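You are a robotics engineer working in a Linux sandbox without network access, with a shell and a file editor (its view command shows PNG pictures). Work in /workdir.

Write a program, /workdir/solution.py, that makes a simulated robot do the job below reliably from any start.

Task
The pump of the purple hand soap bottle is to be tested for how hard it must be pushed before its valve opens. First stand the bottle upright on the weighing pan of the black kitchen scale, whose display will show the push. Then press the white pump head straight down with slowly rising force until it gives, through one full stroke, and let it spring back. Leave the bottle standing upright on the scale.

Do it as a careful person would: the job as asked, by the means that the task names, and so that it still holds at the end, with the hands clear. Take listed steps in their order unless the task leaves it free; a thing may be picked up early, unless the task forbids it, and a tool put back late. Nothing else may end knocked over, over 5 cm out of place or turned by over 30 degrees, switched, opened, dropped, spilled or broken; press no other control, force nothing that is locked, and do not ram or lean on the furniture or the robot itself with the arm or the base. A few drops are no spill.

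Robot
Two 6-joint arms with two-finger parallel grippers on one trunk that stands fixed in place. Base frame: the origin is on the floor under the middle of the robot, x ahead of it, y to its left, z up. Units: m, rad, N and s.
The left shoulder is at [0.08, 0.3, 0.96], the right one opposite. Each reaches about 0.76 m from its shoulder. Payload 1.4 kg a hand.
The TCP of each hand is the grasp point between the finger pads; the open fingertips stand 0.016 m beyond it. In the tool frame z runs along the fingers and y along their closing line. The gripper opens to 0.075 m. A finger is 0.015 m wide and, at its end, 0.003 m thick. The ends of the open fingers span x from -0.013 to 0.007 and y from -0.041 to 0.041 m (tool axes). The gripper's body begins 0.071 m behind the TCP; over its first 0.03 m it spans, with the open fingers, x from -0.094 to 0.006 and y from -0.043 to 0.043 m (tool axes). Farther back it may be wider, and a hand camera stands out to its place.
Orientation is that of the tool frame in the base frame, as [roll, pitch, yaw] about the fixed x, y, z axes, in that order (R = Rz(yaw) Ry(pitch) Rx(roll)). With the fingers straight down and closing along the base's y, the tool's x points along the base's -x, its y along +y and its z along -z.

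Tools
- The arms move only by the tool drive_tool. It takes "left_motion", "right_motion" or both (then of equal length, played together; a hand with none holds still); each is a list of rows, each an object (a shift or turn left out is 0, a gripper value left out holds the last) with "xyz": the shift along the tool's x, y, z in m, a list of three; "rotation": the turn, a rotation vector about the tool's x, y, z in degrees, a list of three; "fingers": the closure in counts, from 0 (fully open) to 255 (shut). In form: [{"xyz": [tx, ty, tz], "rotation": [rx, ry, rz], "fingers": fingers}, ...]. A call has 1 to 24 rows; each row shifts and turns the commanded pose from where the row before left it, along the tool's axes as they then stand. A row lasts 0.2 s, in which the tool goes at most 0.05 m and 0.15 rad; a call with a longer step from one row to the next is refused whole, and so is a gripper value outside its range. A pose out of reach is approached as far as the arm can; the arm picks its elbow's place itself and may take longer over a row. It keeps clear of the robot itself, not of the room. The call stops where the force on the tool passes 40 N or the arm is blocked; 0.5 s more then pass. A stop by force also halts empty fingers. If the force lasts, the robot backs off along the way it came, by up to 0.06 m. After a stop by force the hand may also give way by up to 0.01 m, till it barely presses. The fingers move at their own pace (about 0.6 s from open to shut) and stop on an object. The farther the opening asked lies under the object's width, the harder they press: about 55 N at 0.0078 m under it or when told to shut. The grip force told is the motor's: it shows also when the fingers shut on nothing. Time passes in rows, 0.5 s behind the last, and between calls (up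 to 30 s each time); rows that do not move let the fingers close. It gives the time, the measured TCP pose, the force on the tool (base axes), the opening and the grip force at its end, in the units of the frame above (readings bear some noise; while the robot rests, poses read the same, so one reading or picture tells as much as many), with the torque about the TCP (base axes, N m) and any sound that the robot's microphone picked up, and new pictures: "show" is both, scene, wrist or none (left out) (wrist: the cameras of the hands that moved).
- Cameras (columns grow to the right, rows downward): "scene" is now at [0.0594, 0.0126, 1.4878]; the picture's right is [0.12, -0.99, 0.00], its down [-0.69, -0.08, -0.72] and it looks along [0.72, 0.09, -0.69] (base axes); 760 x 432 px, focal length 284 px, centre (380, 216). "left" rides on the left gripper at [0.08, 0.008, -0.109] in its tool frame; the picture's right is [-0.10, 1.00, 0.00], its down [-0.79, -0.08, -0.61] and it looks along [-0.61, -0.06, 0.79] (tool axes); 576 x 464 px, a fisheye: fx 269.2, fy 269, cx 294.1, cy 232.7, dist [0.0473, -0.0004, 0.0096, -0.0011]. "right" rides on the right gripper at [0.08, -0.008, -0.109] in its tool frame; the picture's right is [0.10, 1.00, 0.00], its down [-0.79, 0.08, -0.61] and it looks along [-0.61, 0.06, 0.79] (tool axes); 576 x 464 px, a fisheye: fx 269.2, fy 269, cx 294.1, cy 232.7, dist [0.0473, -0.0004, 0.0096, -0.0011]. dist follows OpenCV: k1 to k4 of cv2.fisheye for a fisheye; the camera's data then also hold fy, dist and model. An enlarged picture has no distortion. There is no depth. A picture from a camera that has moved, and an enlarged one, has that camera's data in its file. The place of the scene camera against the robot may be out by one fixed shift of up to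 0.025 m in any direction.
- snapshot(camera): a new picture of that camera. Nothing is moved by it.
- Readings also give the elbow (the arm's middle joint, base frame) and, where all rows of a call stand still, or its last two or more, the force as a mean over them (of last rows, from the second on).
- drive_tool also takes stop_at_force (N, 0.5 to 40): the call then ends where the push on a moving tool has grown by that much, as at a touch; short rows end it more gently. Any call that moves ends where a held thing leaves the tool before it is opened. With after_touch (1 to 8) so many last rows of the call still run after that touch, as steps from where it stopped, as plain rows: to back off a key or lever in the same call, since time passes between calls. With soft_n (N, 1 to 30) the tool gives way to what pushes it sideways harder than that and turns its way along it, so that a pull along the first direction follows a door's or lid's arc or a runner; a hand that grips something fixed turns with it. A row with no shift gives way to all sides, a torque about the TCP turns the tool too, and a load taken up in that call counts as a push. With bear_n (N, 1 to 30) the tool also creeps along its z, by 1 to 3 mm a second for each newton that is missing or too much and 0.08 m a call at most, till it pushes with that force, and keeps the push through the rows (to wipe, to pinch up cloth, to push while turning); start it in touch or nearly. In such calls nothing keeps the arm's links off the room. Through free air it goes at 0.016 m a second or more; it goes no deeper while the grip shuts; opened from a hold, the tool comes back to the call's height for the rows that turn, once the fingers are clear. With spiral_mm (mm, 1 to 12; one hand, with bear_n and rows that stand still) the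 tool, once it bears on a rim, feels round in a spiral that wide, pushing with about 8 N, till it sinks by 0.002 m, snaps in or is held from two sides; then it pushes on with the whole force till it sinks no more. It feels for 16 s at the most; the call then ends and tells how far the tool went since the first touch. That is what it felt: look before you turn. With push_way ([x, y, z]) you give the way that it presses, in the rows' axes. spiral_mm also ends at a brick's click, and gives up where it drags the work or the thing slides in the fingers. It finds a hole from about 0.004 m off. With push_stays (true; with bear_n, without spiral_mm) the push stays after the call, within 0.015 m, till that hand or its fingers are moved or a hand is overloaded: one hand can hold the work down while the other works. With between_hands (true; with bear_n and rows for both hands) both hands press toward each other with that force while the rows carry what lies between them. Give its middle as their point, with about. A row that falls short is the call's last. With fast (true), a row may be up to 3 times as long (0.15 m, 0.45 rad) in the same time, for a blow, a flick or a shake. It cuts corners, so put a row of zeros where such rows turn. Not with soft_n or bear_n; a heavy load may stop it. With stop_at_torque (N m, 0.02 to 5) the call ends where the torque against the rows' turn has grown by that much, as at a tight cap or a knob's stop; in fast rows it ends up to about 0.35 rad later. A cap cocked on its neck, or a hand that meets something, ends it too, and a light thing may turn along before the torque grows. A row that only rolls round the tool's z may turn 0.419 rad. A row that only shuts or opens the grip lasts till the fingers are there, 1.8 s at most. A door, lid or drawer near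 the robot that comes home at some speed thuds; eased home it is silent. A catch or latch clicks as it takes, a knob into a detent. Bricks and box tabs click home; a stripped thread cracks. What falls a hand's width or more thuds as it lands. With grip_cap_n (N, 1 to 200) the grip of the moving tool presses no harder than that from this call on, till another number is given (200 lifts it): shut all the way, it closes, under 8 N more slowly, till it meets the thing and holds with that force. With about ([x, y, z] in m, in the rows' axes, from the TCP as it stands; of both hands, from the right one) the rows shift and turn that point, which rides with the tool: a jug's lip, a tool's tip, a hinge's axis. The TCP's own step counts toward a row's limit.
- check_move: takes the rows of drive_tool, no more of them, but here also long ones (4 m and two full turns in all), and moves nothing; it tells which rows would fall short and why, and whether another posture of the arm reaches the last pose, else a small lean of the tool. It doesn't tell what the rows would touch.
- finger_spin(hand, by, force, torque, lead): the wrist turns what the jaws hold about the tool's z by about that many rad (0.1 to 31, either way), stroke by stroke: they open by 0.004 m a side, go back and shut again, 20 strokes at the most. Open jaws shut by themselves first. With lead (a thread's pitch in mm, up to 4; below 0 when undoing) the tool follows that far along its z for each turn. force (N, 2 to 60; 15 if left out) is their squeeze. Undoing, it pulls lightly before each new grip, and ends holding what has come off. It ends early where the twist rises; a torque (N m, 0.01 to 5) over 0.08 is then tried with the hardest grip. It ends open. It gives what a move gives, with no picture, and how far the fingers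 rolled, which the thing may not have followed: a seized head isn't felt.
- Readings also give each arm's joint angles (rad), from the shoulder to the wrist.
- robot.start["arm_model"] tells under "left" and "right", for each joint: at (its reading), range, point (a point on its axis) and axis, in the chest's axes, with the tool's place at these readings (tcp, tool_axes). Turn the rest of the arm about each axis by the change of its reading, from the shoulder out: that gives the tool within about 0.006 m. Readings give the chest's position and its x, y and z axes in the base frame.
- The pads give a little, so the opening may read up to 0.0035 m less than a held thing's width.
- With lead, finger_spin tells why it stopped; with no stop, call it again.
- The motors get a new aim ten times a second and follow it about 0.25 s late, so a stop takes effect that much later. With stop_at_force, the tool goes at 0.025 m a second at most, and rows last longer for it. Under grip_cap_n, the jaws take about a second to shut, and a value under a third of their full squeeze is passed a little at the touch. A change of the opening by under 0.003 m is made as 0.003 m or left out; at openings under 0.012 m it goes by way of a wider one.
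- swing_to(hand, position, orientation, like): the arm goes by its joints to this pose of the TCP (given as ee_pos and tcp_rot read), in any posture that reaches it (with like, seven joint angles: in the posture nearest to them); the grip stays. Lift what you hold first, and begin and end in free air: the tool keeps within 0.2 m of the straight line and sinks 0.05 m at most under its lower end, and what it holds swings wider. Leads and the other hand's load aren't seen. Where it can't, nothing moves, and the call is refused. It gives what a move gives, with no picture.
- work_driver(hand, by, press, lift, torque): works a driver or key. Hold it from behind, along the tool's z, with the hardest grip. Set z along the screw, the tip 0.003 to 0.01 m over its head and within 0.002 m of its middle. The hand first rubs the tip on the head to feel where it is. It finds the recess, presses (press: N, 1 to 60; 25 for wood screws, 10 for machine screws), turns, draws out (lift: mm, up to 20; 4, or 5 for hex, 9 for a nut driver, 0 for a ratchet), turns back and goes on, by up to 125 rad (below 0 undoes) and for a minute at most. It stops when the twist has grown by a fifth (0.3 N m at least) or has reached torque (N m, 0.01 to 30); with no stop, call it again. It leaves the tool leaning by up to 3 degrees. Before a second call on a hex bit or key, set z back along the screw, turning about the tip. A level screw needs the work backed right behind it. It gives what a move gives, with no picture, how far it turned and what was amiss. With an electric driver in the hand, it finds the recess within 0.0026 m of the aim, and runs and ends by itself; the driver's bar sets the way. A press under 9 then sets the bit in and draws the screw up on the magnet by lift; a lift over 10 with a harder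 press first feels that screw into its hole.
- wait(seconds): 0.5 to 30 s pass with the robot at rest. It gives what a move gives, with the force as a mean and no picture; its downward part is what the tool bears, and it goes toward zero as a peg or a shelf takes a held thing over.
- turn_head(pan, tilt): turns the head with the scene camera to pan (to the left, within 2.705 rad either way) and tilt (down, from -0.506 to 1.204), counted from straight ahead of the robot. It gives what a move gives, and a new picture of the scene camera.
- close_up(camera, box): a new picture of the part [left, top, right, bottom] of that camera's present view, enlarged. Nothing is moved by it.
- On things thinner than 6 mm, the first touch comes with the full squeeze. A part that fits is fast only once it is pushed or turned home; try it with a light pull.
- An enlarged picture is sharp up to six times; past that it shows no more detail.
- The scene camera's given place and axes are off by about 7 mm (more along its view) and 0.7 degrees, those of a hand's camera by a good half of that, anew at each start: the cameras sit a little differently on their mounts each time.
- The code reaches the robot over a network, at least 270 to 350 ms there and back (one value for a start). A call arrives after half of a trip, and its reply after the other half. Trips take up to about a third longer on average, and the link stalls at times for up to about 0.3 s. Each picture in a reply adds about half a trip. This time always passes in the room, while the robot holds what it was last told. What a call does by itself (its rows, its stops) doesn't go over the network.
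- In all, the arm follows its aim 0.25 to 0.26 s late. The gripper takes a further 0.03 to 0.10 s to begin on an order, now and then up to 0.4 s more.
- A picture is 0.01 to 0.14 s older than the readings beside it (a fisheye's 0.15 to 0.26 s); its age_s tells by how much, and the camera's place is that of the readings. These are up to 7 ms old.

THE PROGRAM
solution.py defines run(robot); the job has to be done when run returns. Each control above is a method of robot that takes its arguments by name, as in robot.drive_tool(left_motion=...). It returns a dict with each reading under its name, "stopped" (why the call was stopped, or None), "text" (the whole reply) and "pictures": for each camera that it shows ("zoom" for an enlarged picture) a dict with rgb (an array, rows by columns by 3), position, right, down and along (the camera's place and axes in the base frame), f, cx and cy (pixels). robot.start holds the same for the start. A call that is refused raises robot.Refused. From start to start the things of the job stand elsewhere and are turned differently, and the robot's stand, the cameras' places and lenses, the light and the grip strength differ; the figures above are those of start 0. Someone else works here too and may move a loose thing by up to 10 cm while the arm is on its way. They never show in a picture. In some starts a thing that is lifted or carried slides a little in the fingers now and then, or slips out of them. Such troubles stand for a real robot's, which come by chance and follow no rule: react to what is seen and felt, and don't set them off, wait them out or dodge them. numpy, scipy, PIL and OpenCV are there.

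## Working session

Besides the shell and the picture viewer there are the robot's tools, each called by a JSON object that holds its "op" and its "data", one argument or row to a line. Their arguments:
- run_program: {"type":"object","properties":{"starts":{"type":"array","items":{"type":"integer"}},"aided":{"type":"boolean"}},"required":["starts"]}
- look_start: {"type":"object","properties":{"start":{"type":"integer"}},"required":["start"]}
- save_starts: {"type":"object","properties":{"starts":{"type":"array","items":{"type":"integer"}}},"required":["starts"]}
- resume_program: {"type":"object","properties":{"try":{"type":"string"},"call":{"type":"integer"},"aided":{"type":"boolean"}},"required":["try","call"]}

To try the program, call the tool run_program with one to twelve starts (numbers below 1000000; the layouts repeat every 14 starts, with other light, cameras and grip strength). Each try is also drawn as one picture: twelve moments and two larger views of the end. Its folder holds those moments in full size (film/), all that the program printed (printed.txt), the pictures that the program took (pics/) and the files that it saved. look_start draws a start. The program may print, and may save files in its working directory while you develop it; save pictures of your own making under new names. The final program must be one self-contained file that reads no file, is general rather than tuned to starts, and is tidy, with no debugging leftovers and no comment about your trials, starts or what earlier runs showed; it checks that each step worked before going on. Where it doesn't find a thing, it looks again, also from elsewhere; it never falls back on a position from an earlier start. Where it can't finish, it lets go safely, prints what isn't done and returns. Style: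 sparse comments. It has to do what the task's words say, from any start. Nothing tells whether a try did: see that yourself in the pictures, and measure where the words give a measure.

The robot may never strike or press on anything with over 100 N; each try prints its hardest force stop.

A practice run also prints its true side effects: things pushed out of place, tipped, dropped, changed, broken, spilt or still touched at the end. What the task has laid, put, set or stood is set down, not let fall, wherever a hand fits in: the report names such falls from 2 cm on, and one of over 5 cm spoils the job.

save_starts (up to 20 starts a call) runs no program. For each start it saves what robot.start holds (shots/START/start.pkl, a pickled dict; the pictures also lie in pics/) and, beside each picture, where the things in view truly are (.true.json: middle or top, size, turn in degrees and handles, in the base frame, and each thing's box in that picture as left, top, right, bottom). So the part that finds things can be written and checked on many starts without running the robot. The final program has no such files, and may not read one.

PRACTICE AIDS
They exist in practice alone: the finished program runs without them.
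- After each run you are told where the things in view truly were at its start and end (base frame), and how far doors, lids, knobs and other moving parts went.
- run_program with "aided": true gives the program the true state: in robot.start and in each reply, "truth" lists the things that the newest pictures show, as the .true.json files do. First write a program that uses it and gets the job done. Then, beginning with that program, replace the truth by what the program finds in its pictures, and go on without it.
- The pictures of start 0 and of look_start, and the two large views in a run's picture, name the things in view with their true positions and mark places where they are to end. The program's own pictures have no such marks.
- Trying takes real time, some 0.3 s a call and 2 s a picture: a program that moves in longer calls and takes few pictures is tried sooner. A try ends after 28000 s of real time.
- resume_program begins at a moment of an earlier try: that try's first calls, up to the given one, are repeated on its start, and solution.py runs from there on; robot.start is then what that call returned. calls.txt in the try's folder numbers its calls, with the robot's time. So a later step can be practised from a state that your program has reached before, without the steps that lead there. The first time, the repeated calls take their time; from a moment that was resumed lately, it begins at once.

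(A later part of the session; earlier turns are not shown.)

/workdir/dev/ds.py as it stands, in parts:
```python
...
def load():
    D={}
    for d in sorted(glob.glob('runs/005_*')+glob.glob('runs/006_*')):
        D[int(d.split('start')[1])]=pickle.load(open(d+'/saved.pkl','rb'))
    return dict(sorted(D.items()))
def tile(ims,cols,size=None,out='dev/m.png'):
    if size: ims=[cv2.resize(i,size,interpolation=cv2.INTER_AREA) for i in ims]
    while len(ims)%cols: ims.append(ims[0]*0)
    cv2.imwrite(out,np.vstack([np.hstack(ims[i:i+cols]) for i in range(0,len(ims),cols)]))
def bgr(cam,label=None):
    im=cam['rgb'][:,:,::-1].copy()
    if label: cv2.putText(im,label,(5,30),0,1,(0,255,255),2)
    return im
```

View /workdir/dev/m.png

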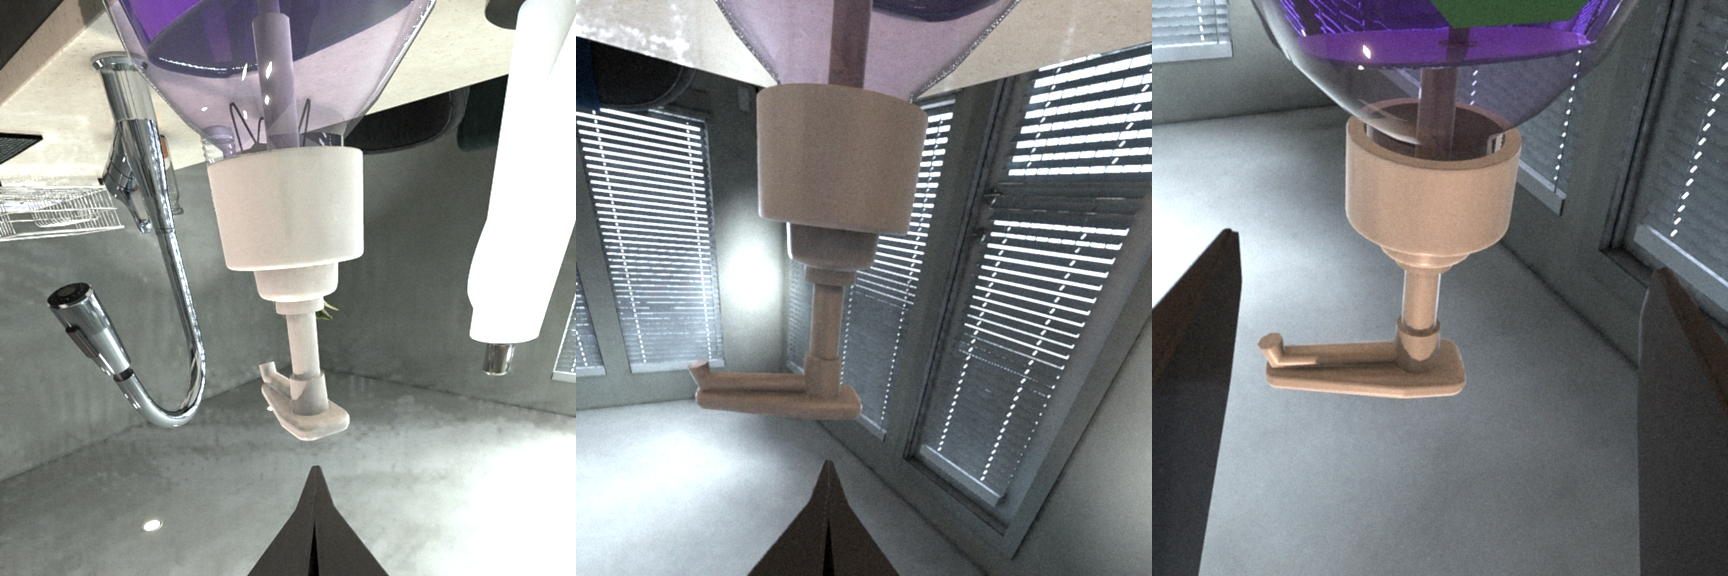

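```bash
cd /workdir && ls && ls dev dev/parts runs && cat dev/parts/a_head.py dev/parts/c_arm.py
```

```text
dev
pics
runs
shots
solution.py
start0
dev:
base.py
dbg.py
ds.py
e1.py
e2.py
e3.py
e4.py
kin.py
m.png
m2.png
mont.py
o_far.png
o_lz.png
o_mid.png
o_near.png
o_pump.png
o_wz.png
ov.py
parts
s0.png
s1.png
s2.png
sheet.py

dev/parts:
a_head.py
c_arm.py

runs:
002_start0
003_start0
004_start0
005_start1
005_start2
006_start10
006_start11
006_start12
006_start13
006_start14
006_start3
006_start4
006_start5
006_start6
006_start7
006_start8
006_start9
"""Stand the soap bottle on the kitchen scale, then press its pump through one slow stroke."""
import cv2
import numpy as np
from scipy.optimize import minimize
from scipy.spatial.transform import Rotation

UP = np.array([0.0, 0.0, 1.0])


class Trouble(Exception):
    """A step that could not be done."""


def unit(v):
    return v / np.maximum(np.linalg.norm(v, axis=-1, keepdims=True), 1e-12)


def turn(rotvec):
    return Rotation.from_rotvec(rotvec).as_matrix()


def rotvec(matrix):
    return Rotation.from_matrix(matrix).as_rotvec()


def heading(v):
    return np.arctan2(v[1], v[0])


def facing(yaw, pitch=0.0):
    """Tool axes with the fingers toward yaw, closing level, dipped by pitch."""
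    z = np.array([np.cos(yaw) * np.cos(pitch), np.sin(yaw) * np.cos(pitch), -np.sin(pitch)])
    y = np.array([-np.sin(yaw), np.cos(yaw), 0.0])
    return np.c_[np.cross(y, z), y, z]


class Arm:
    """One arm, commanded by its joints, which act as springs with dry friction."""

    STIFFNESS = np.array([80.0, 80.0, 80.0, 10.0, 10.0, 10.0])
    FRICTION = np.array([0.005, 0.010, 0.010, 0.007, 0.005, 0.005])

    def __init__(self, robot, hand):
        self.robot, self.hand = robot, hand
        model = robot.start["arm_model"][hand]
        used = np.linalg.norm(model["axis"], axis=1) > 0.5
        chest = np.array(robot.start["chest position"])
        self.home = np.array(model["at"])[used]
        self.limits = np.array(model["range"])[used]
        self.points = np.array(model["point"])[used] + chest
        self.axes = unit(np.array(model["axis"])[used])
        self.home_tcp = np.array(model["tcp"]) + chest
        self.home_tool = turn(rotvec(np.array(model["tool_axes"]).T))
        self.shoulder = self.points[0]
        self.q = self.home
        self.read(robot.start)
        self.sent = self.q.copy()
        self.lift = 0.0
        self.way = np.zeros(6)
        self.lag = {1: self.FRICTION.copy(), -1: -self.FRICTION}

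    def forward(self, q):
        rot, shift, points, axes = np.eye(3), np.zeros(3), [], []
        for point, axis, step in zip(self.points, self.axes, turn(self.axes * (q - self.home)[:, None])):
            points.append(rot @ point + shift)
            axes.append(rot @ axis)
            shift = shift + rot @ (point - step @ point)
            rot = rot @ step
        tcp = rot @ self.home_tcp + shift
        return tcp, rot @ self.home_tool, np.vstack([np.cross(axes, tcp - points).T, np.transpose(axes)])

    def inverse(self, pos, rot, q, margin=0.0):
        weight = np.array([1, 1, 1, 0.3, 0.3, 0.3])
        for _ in range(60):
            tcp, tool, jac = self.forward(q)
            miss = weight * np.r_[pos - tcp, rotvec(rot @ tool.T)]
            if np.linalg.norm(miss) < 2e-5:
                break
            jac = weight[:, None] * jac
            step = jac.T @ np.linalg.solve(jac @ jac.T + 5e-5 * np.eye(6), miss)
            step *= min(1.0, 0.3 / max(np.abs(step).max(), 1e-9))
            q = np.clip(q + step, self.limits[:, 0] + margin, self.limits[:, 1] - margin)
        return q, np.linalg.norm(miss)

    def solve(self, pos, rot, q=None):
        q, miss = self.inverse(pos, rot, self.q if q is None else q, 0.01)
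        if miss > 0.001:
            raise Trouble(f"the {self.hand} arm does not reach {np.round(pos, 3)}")
        return q

    def read(self, reply):
        self.reply = reply
        self.pos = np.array(reply[self.hand + "_ee_pos"])
        self.rot = Rotation.from_euler("xyz", reply[self.hand + "_tcp_rot"]).as_matrix()
        self.width = reply[self.hand + "_gripper_width"]
        self.q = self.inverse(self.pos, self.rot, self.q)[0]

    def span(self, point):
        return np.linalg.norm((point - self.shoulder)[:2])

    def toward(self, point, pitch=0.0):
        return facing(heading(point - self.shoulder), pitch)

    def wind(self, q, lift):
        """The joints' deflection that makes the tool push upward with that force."""
        return self.forward(q)[2][2] * lift / self.STIFFNESS

    def send(self, commands, **options):
        """Plays the commanded joint angles, a row for each."""
        pos, rot, _ = self.forward(self.sent)
        rows, ends = [], []
        for goal in commands:
            begin = ends[-1] if ends else self.sent
            new_pos, new_rot, _ = self.forward(goal)
            parts = int(max(np.linalg.norm(new_pos - pos) / 0.044,
                            np.linalg.norm(rotvec(rot.T @ new_rot)) / 0.135)) + 1
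            for k in range(1, parts + 1):
                ends.append(begin + (goal - begin) * k / parts)
                new_pos, new_rot, _ = self.forward(ends[-1])
                rows.append({"xyz": (rot.T @ (new_pos - pos)).tolist(),
                             "rotation": np.degrees(rotvec(rot.T @ new_rot)).tolist()})
                pos, rot = new_pos, new_rot
        for k in range(0, len(rows), 24):
            self.read(self.robot.drive_tool(**{self.hand + "_motion": rows[k:k + 24]}, **options))
            if self.reply["stopped"] or "out of reach" in self.reply["text"]:
                self.sent, self.lift = self.q.copy(), 0.0
                raise Trouble(f"the {self.hand} arm was stopped: {self.reply['stopped'] or 'out of reach'}")
        self.sent = ends[-1]

    def follow(self, path, learn=0.5, **options):
        """Runs through these joint angles, leading each joint by its friction."""
        begin = last = self.q
        lead = self.sent - self.q - self.wind(self.q, self.lift)
        commands = []
        for q in path:
            moves = np.abs(q - last) > 0.0015
            self.way = np.where(moves, np.sign(q - last), self.way)
            last = np.where(moves, q, last)
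            lead = np.where(moves, np.where(self.way > 0, self.lag[1], self.lag[-1]), lead)
            commands.append(q + self.wind(q, self.lift) + lead)
        self.send(commands, **options)
        miss = np.clip(path[-1] - self.q, -0.012, 0.012)
        for way in (1, -1):
            self.lag[way] += learn * miss * ((self.way == way) & (last != begin))

    def shares(self, rows):
        """Eased shares of a move, one for each row."""
        t = np.arange(1, rows + 1) / rows
        return t - 0.7 * np.sin(2 * np.pi * t) / (2 * np.pi)

    def move(self, pos, rot=None, speed=0.08, **options):
        """Moves the tool along a straight line."""
        rot = self.rot if rot is None else rot
        spin = rotvec(self.rot.T @ rot)
        length = max(np.linalg.norm(pos - self.pos), 0.2 * np.linalg.norm(spin))
        path = [self.q]
        for s in self.shares(int(length / (0.2 * speed)) + 2):
            path.append(self.solve(self.pos + s * (pos - self.pos), self.rot @ turn(s * spin), path[-1]))
        self.follow(path[1:], **options)

    def swing(self, pos, rot, **options):
        """Moves the joints evenly to a pose."""
        goal = self.solve(pos, rot)
        length = max(np.linalg.norm(pos - self.pos) / 0.025, np.abs(goal - self.q).max() / 0.09)
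        self.follow([self.q + s * (goal - self.q) for s in self.shares(int(length) + 2)], **options)

    def place(self, pos, rot, speed=0.08, within=0.002):
        """Moves, then trims what the friction left over."""
        self.move(pos, rot, speed)
        for _ in range(3):
            if np.linalg.norm(pos - self.pos) < within:
                break
            self.move(pos, rot, speed, learn=0.8)

    def grip(self, fingers, **options):
        self.read(self.robot.drive_tool(**{self.hand + "_motion": [{"fingers": fingers}]}, **options))

    def bear(self, lift, rows):
        """Brings the upward push of the tool evenly to that force."""
        change = self.wind(self.q, lift - self.lift)
        self.lift = lift
        self.send([self.sent + change * k / rows for k in range(1, rows + 1)])
```

```bash
cd /workdir && cat dev/dbg.py dev/e4.py dev/ds.py dev/mont.py
```

```text
import pickle
np.set_printoptions(precision=4,suppress=True,linewidth=200)
def proj(cam,P):
    d=np.atleast_2d(P)-cam['position']
    x,y,z=d@cam['right'],d@cam['down'],d@cam['along']
    if cam.get('model')=='fisheye':
        r=np.hypot(x,y)+1e-12; t=np.arctan2(r,z); k=cam['dist']
        s=t*(1+k[0]*t**2+k[1]*t**4+k[2]*t**6+k[3]*t**8)/r
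        return np.c_[cam['cx']+cam['f']*x*s,cam['cy']+cam['fy']*y*s]
    return np.c_[cam['cx']+cam['f']*x/z,cam['cy']+cam['f']*y/z]
SAVED={}
def keep(name,o): SAVED[name]=o
def flush(): pickle.dump(SAVED,open('saved.pkl','wb'))
def zoom(robot,cam,P,half,name,camera='scene'):
    u,v=proj(cam,P)[0]; h,w=cam['rgb'].shape[:2]
    o=robot.close_up(camera=camera,box=[int(max(u-half,0)),int(max(v-half,0)),int(min(u+half,w)),int(min(v+half,h))])
    keep(name,o); return o
def truth(o,name):
    for t in o.get('truth',[]):
        if t['name']==name: return t
def tell(o):
    b=truth(o,'hand soap bottle'); p=truth(o,'soap pump'); c=truth(o,'soap pump collar')
    print('     TRUE',b and (b['centre'],b['yaw'],b['tilt']),p and (p['handles'],p['now']),c and c['yaw'])
def say(A,tag,goal=None):
    print(f"{tag:7s} {A.hand[0]} t={A.reply['t']:.1f} p={A.pos} e={((A.pos-goal)*1000).round(1) if goal is not None else ''} pitch={-np.degrees(np.arcsin(A.rot[2,2])):.1f} dq={((A.sent-A.q-A.wind(A.q,A.lift))*1000).round()} L={A.lift:.1f} F={A.reply[A.hand+'_contact_force']} w={A.width}")
def park(A):
    side=np.sign(A.shoulder[1])
    if A.pos[2]<1.02:
        A.move(np.r_[A.pos[:2],1.025],speed=0.12)
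    R=facing(side*0.45); A.swing(np.r_[(A.shoulder+0.27*R[:,2])[:2],1.14],R)
def run(robot):
  try:
    st=robot.start
    b=np.array(truth(st,'hand soap bottle')['centre']); pan=np.array(truth(st,'kitchen scale pan')['top'])
    keep('start',st)
    arms=[Arm(robot,'left'),Arm(robot,'right')]
    for A in arms: park(A); say(A,'park')
    o=robot.turn_head(pan=0.0,tilt=0.8); keep('scene',o); cam=o['pictures']['scene']
    zoom(robot,cam,b+[0,0,0.03],55,'bottle'); zoom(robot,cam,pan-[0.018,0,0],70,'scale')
    for A in arms:
        R=A.toward(b); g=np.array([b[0],b[1],1.077]); wc=st['pictures'][A.hand]
        def look(name):
            o=robot.snapshot(camera=A.hand); keep(A.hand+'_'+name,o); c=o['pictures'][A.hand]
            P=g+[0,0,0.02]; d=np.linalg.norm(P-c['position'])
            zoom(robot,c,P,269*0.06/d,A.hand+'_'+name+'_z',A.hand)
        first=True
        for name,back,dz in (('s20',0.2,0),('s10',0.1,0),('s04',0.04,0),('up',0.07,0.085),('p04',0.04,0.085),('p0',0.0,0.08)):
            P=g-back*R[:,2]+dz*UP
            if A.span(P)>0.70: continue
            if first: A.swing(P,R); say(A,name,P); first=False
            A.place(P,R); say(A,name,P)
            if name=='up': A.grip(255); continue
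            look(name)
        A.move(g-0.2*R[:,2]+0.08*UP,R); A.grip(0); park(A)
        print(A.lag)
  finally: flush()
import pickle, glob, cv2, numpy as np
def load():
    D={}
    for d in sorted(glob.glob('runs/005_*')+glob.glob('runs/006_*')):
        D[int(d.split('start')[1])]=pickle.load(open(d+'/saved.pkl','rb'))
    return dict(sorted(D.items()))
def tile(ims,cols,size=None,out='dev/m.png'):
    if size: ims=[cv2.resize(i,size,interpolation=cv2.INTER_AREA) for i in ims]
    while len(ims)%cols: ims.append(ims[0]*0)
    cv2.imwrite(out,np.vstack([np.hstack(ims[i:i+cols]) for i in range(0,len(ims),cols)]))
def bgr(cam,label=None):
    im=cam['rgb'][:,:,::-1].copy()
    if label: cv2.putText(im,label,(5,30),0,1,(0,255,255),2)
    return im
import sys, cv2, numpy as np
out=sys.argv[1]; cols=int(sys.argv[2]); ims=[cv2.imread(f) for f in sys.argv[3:]]
h=max(i.shape[0] for i in ims); w=max(i.shape[1] for i in ims)
ims=[cv2.copyMakeBorder(i,0,h-i.shape[0],0,w-i.shape[1],0) for i in ims]
while len(ims)%cols: ims.append(ims[0]*0)
cv2.imwrite(out,np.vstack([np.hstack(ims[i:i+cols]) for i in range(0,len(ims),cols)]))
```

```bash
cd /workdir && cat > dev/v1.py <<'E'
import sys; sys.path.insert(0,'dev')
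from ds import *
D=load()
for s,d in D.items(): print(s,[k for k in d if k.endswith('_z')])
d=D[3]
print(d['left_s10_z'].keys()); print({k:(v if k!='rgb' else v.shape) for k,v in d['left_s10_z']['pictures']['zoom'].items()})
print({k:(v if k!='rgb' else v.shape) for k,v in d['left_s10']['pictures']['left'].items()})
for t in d['scene']['truth']: print(t)
ims=[]
for s in (1,3,4,8):
    d=D[s]
    h='left' if 'left_s04' in d else 'right'
    for k in ('s20','s10','s04'):
        ims.append(bgr(d[f'{h}_{k}_z']['pictures']['zoom'],f'{s} {h} {k}'))
tile(ims,3,size=(480,480))
E
python3 dev/v1.py
```

```text
1 ['left_s20_z', 'left_s10_z', 'right_s20_z', 'right_s10_z', 'right_s04_z', 'right_p04_z', 'right_p0_z']
2 ['left_s20_z', 'left_s10_z', 'left_s04_z', 'left_p04_z', 'left_p0_z', 'right_s20_z', 'right_s10_z', 'right_s04_z', 'right_p04_z', 'right_p0_z']
3 ['left_s20_z', 'left_s10_z', 'left_s04_z', 'left_p04_z', 'left_p0_z', 'right_s20_z', 'right_s10_z', 'right_s04_z', 'right_p04_z', 'right_p0_z']
4 ['left_s20_z', 'left_s10_z', 'left_s04_z', 'left_p04_z', 'left_p0_z', 'right_s20_z', 'right_s10_z', 'right_s04_z', 'right_p04_z', 'right_p0_z']
5 ['left_s20_z', 'left_s10_z', 'left_s04_z', 'left_p04_z', 'left_p0_z', 'right_s20_z', 'right_s10_z', 'right_s04_z', 'right_p04_z', 'right_p0_z']
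6 ['left_s20_z', 'left_s10_z', 'left_s04_z', 'left_p04_z', 'left_p0_z', 'right_s20_z', 'right_s10_z', 'right_s04_z', 'right_p04_z', 'right_p0_z']
7 ['left_s20_z', 'left_s10_z', 'right_s20_z', 'right_s10_z', 'right_s04_z', 'right_p04_z', 'right_p0_z']
8 ['left_s20_z', 'left_s10_z', 'left_s04_z', 'left_p04_z', 'right_s20_z', 'right_s10_z', 'right_s04_z', 'right_p04_z', 'right_p0_z']
9 ['left_s20_z', 'left_s10_z', 'left_s04_z', 'left_p04_z', 'left_p0_z', 'right_s20_z', 'right_s10_z', 'right_s04_z', 'right_p04_z', 'right_p0_z']
10 ['left_s20_z', 'left_s10_z', 'left_s04_z', 'left_p04_z', 'left_p0_z', 'right_s20_z', 'right_s10_z', 'right_s04_z', 'right_p04_z', 'right_p0_z']
11 ['left_s20_z', 'left_s10_z', 'left_s04_z', 'left_p04_z', 'left_p0_z', 'right_s20_z', 'right_s10_z', 'right_s04_z', 'right_p04_z', 'right_p0_z']
12 ['left_s20_z', 'left_s10_z', 'right_s20_z', 'right_s10_z', 'right_s04_z', 'right_p04_z', 'right_p0_z']
13 ['left_s20_z', 'left_s10_z', 'right_s20_z', 'right_s10_z', 'right_s04_z', 'right_p04_z', 'right_p0_z']
14 ['left_s20_z', 'left_s10_z', 'left_s04_z', 'left_p04_z', 'left_p0_z', 'right_s20_z', 'right_s10_z', 'right_s04_z', 'right_p04_z', 'right_p0_z']
dict_keys(['stopped', 'text', '3.80 times; it has an f, cx and cy of its own', 'truth', 'pictures'])
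{'position': array([0.4022, 0.2004, 0.9962]), 'right': array([0.3007, 0.9489, 0.0953]), 'down': array([-0.6056,  0.1128,  0.7877]), 'along': array([ 0.7368, -0.2946,  0.6087]), 'f': 1023.6, 'cx': 277.5, 'cy': 524.9, 'age_s': 0.225, 'rgb': (576, 576, 3)}
{'position': array([0.4021, 0.2004, 0.9961]), 'right': array([0.3007, 0.9489, 0.0953]), 'down': array([-0.6055,  0.1128,  0.7877]), 'along': array([ 0.7368, -0.2946,  0.6086]), 'f': 269.2, 'cx': 294.1, 'cy': 232.7, 'fy': 269.0, 'dist': array([ 0.0473, -0.0004,  0.0096, -0.0011]), 'model': 'fisheye', 'age_s': 0.24, 'rgb': (464, 576, 3)}
{'name': 'hand soap bottle', 'centre': [0.6, 0.13, 0.997], 'size': [0.084, 0.049, 0.166], 'yaw': -90.0, 'tilt': 0, 'foot_top_z': [0.914, 1.08]}
{'name': 'kitchen scale pan', 'top': [0.618, 0.35, 0.932], 'size': [0.146, 0.14], 'yaw': -90.0}
{'name': 'soap pump', 'centre': [0.603, 0.122, 1.121], 'handles': [[0.6, 0.13, 1.128]], 'moves': 'slides', 'axis': [0.0, 0.0, -1.0], 'now': -0.0, 'shut_open': [0.0, 0.013]}
{'name': 'kitchen scale tare button', 'centre': [0.514, 0.295, 0.933], 'handles': [[0.514, 0.295, 0.935]], 'moves': 'slides', 'axis': [0.0, 0.0, -1.0], 'now': -0.0, 'shut_open': [0.0, 0.002]}
{'name': 'disposal switch', 'centre': [0.318, -0.32, 0.78], 'handles': [[0.313, -0.32, 0.799]], 'moves': 'turns', 'axis': [0.0, 1.0, 0.0], 'pivot': [0.321, -0.32, 0.78], 'now': -6.0, 'shut_open': [-6.0, 6.0]}
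{'name': 'spray button', 'centre': [0.664, -0.533, 1.156], 'handles': [[0.66, -0.531, 1.157]], 'moves': 'slides', 'axis': [0.81, -0.49, -0.33], 'now': -0.0, 'shut_open': [0.0, 0.003]}
{'name': 'kitchen scale', 'centre': [0.6, 0.35, 0.923], 'size': [0.17, 0.22, 0.018], 'yaw': -90.0, 'tilt': 0, 'foot_top_z': [0.914, 0.932]}
{'name': 'spray head', 'centre': [0.683, -0.544, 1.15], 'handles': [[0.682, -0.544, 1.149]], 'moves': 'slides', 'axis': [-0.28, 0.17, -0.94], 'now': -0.0, 'shut_open': [0.0, 0.07]}
{'name': 'soap pump collar', 'centre': [0.6, 0.13, 1.009], 'size': [0.035, 0.035, 0.17], 'yaw': -90.0, 'tilt': 0, 'foot_top_z': [0.924, 1.094]}
```

View /workdir/dev/m.png

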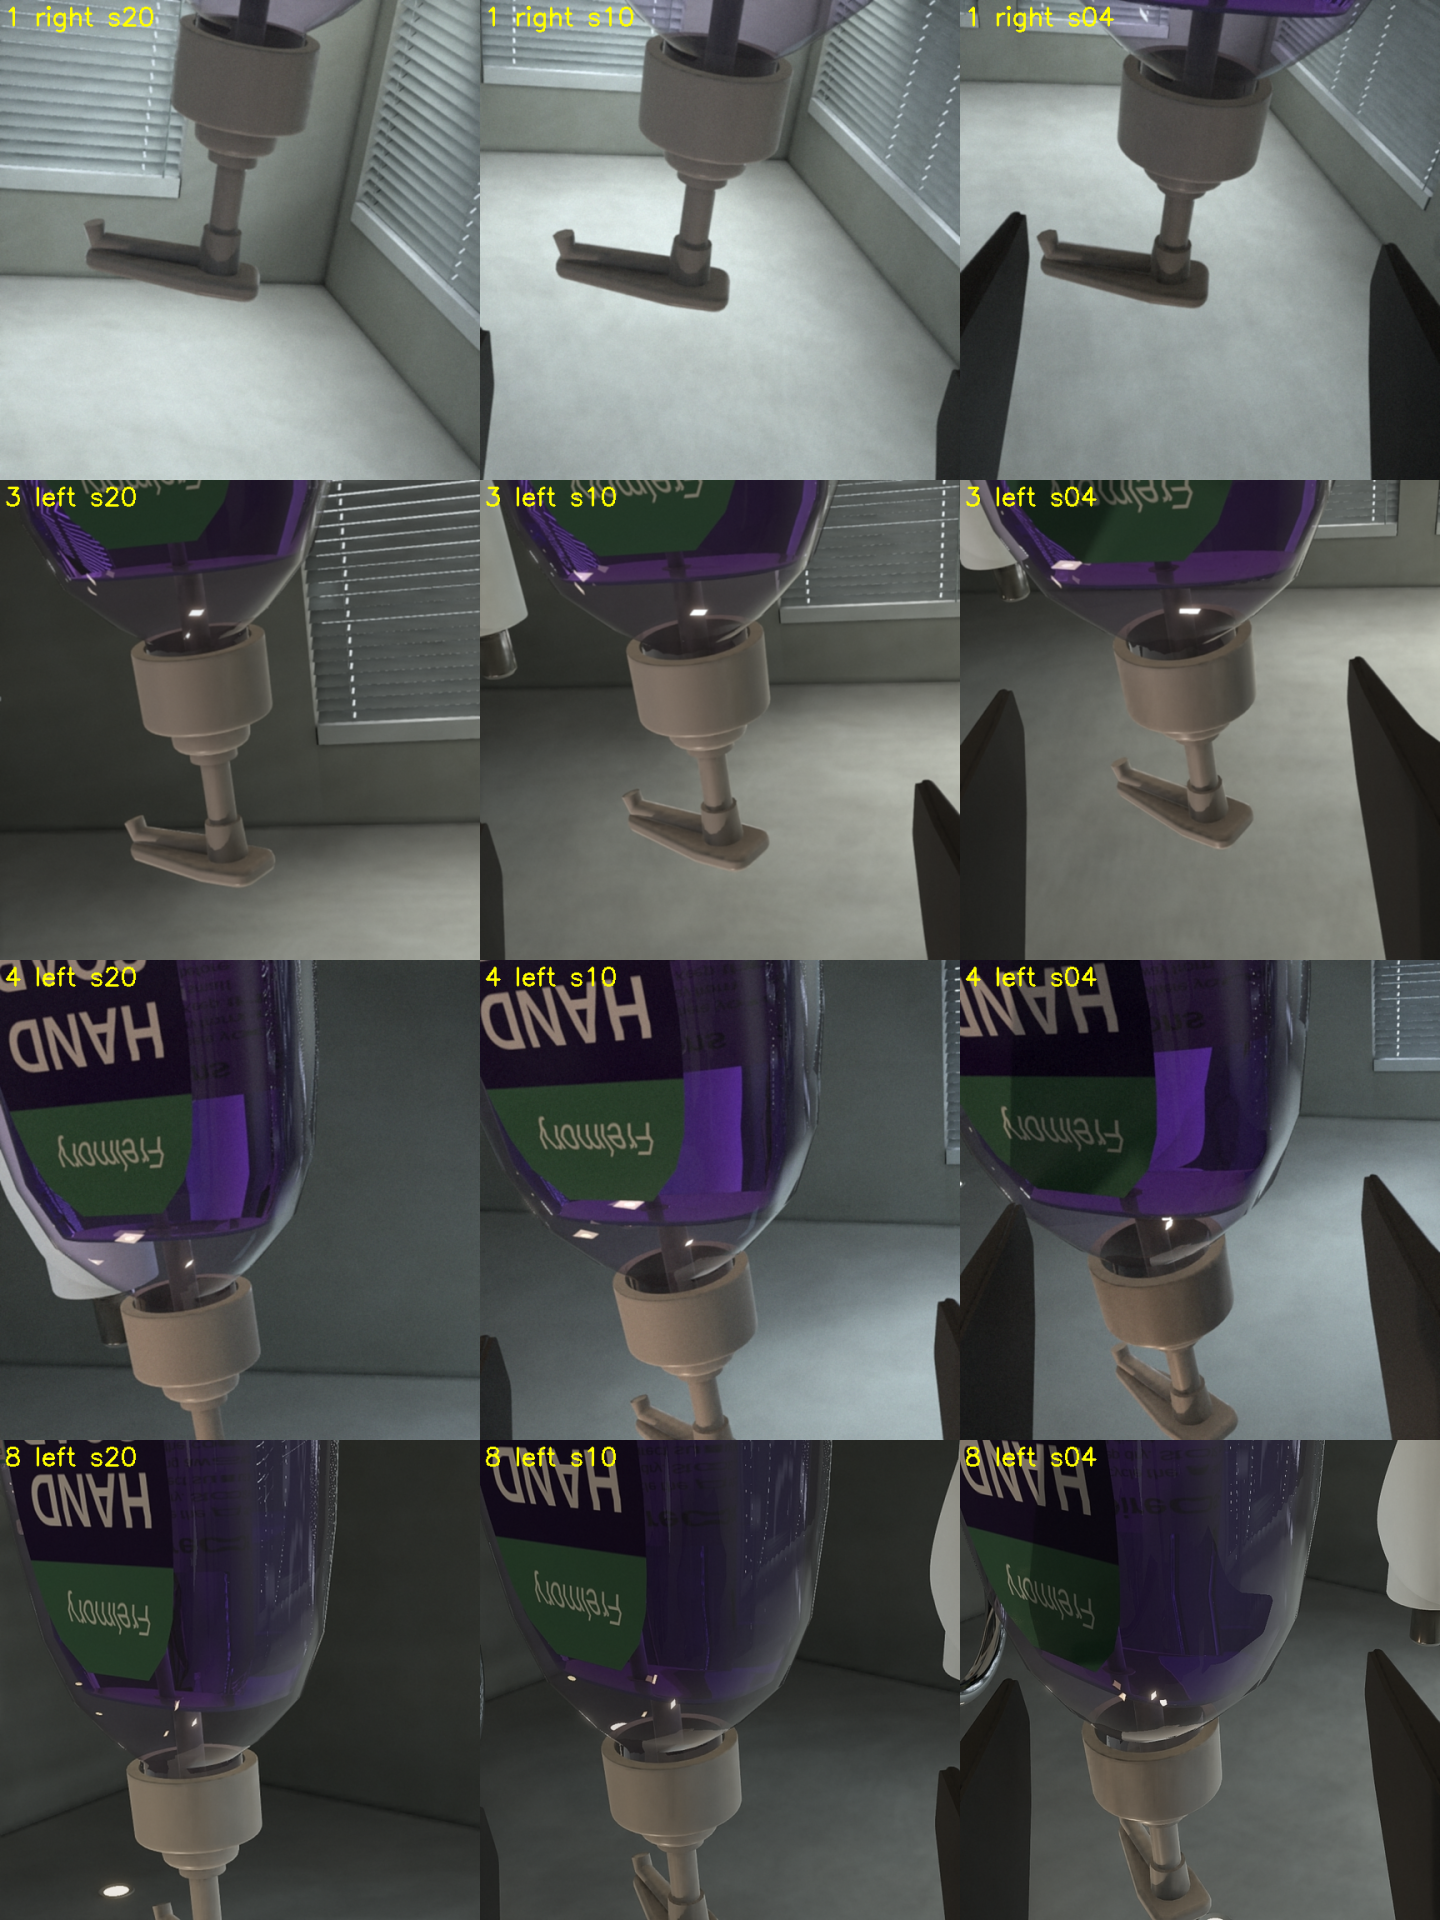

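```bash
cd /workdir && cat > dev/v1.py <<'E'
import sys; sys.path.insert(0,'dev')
from ds import *
D=load()
ims=[]
for s,k in ((1,'right_s10'),(2,'left_s04'),(5,'right_p04'),(9,'left_p04'),(9,'right_p0'),(6,'left_p0')):
    ims.append(bgr(D[s][k+'_z']['pictures']['zoom'],f'{s} {k}'))
tile(ims,3,size=(660,660))
E
python3 dev/v1.py
```

```text
(no output)
```

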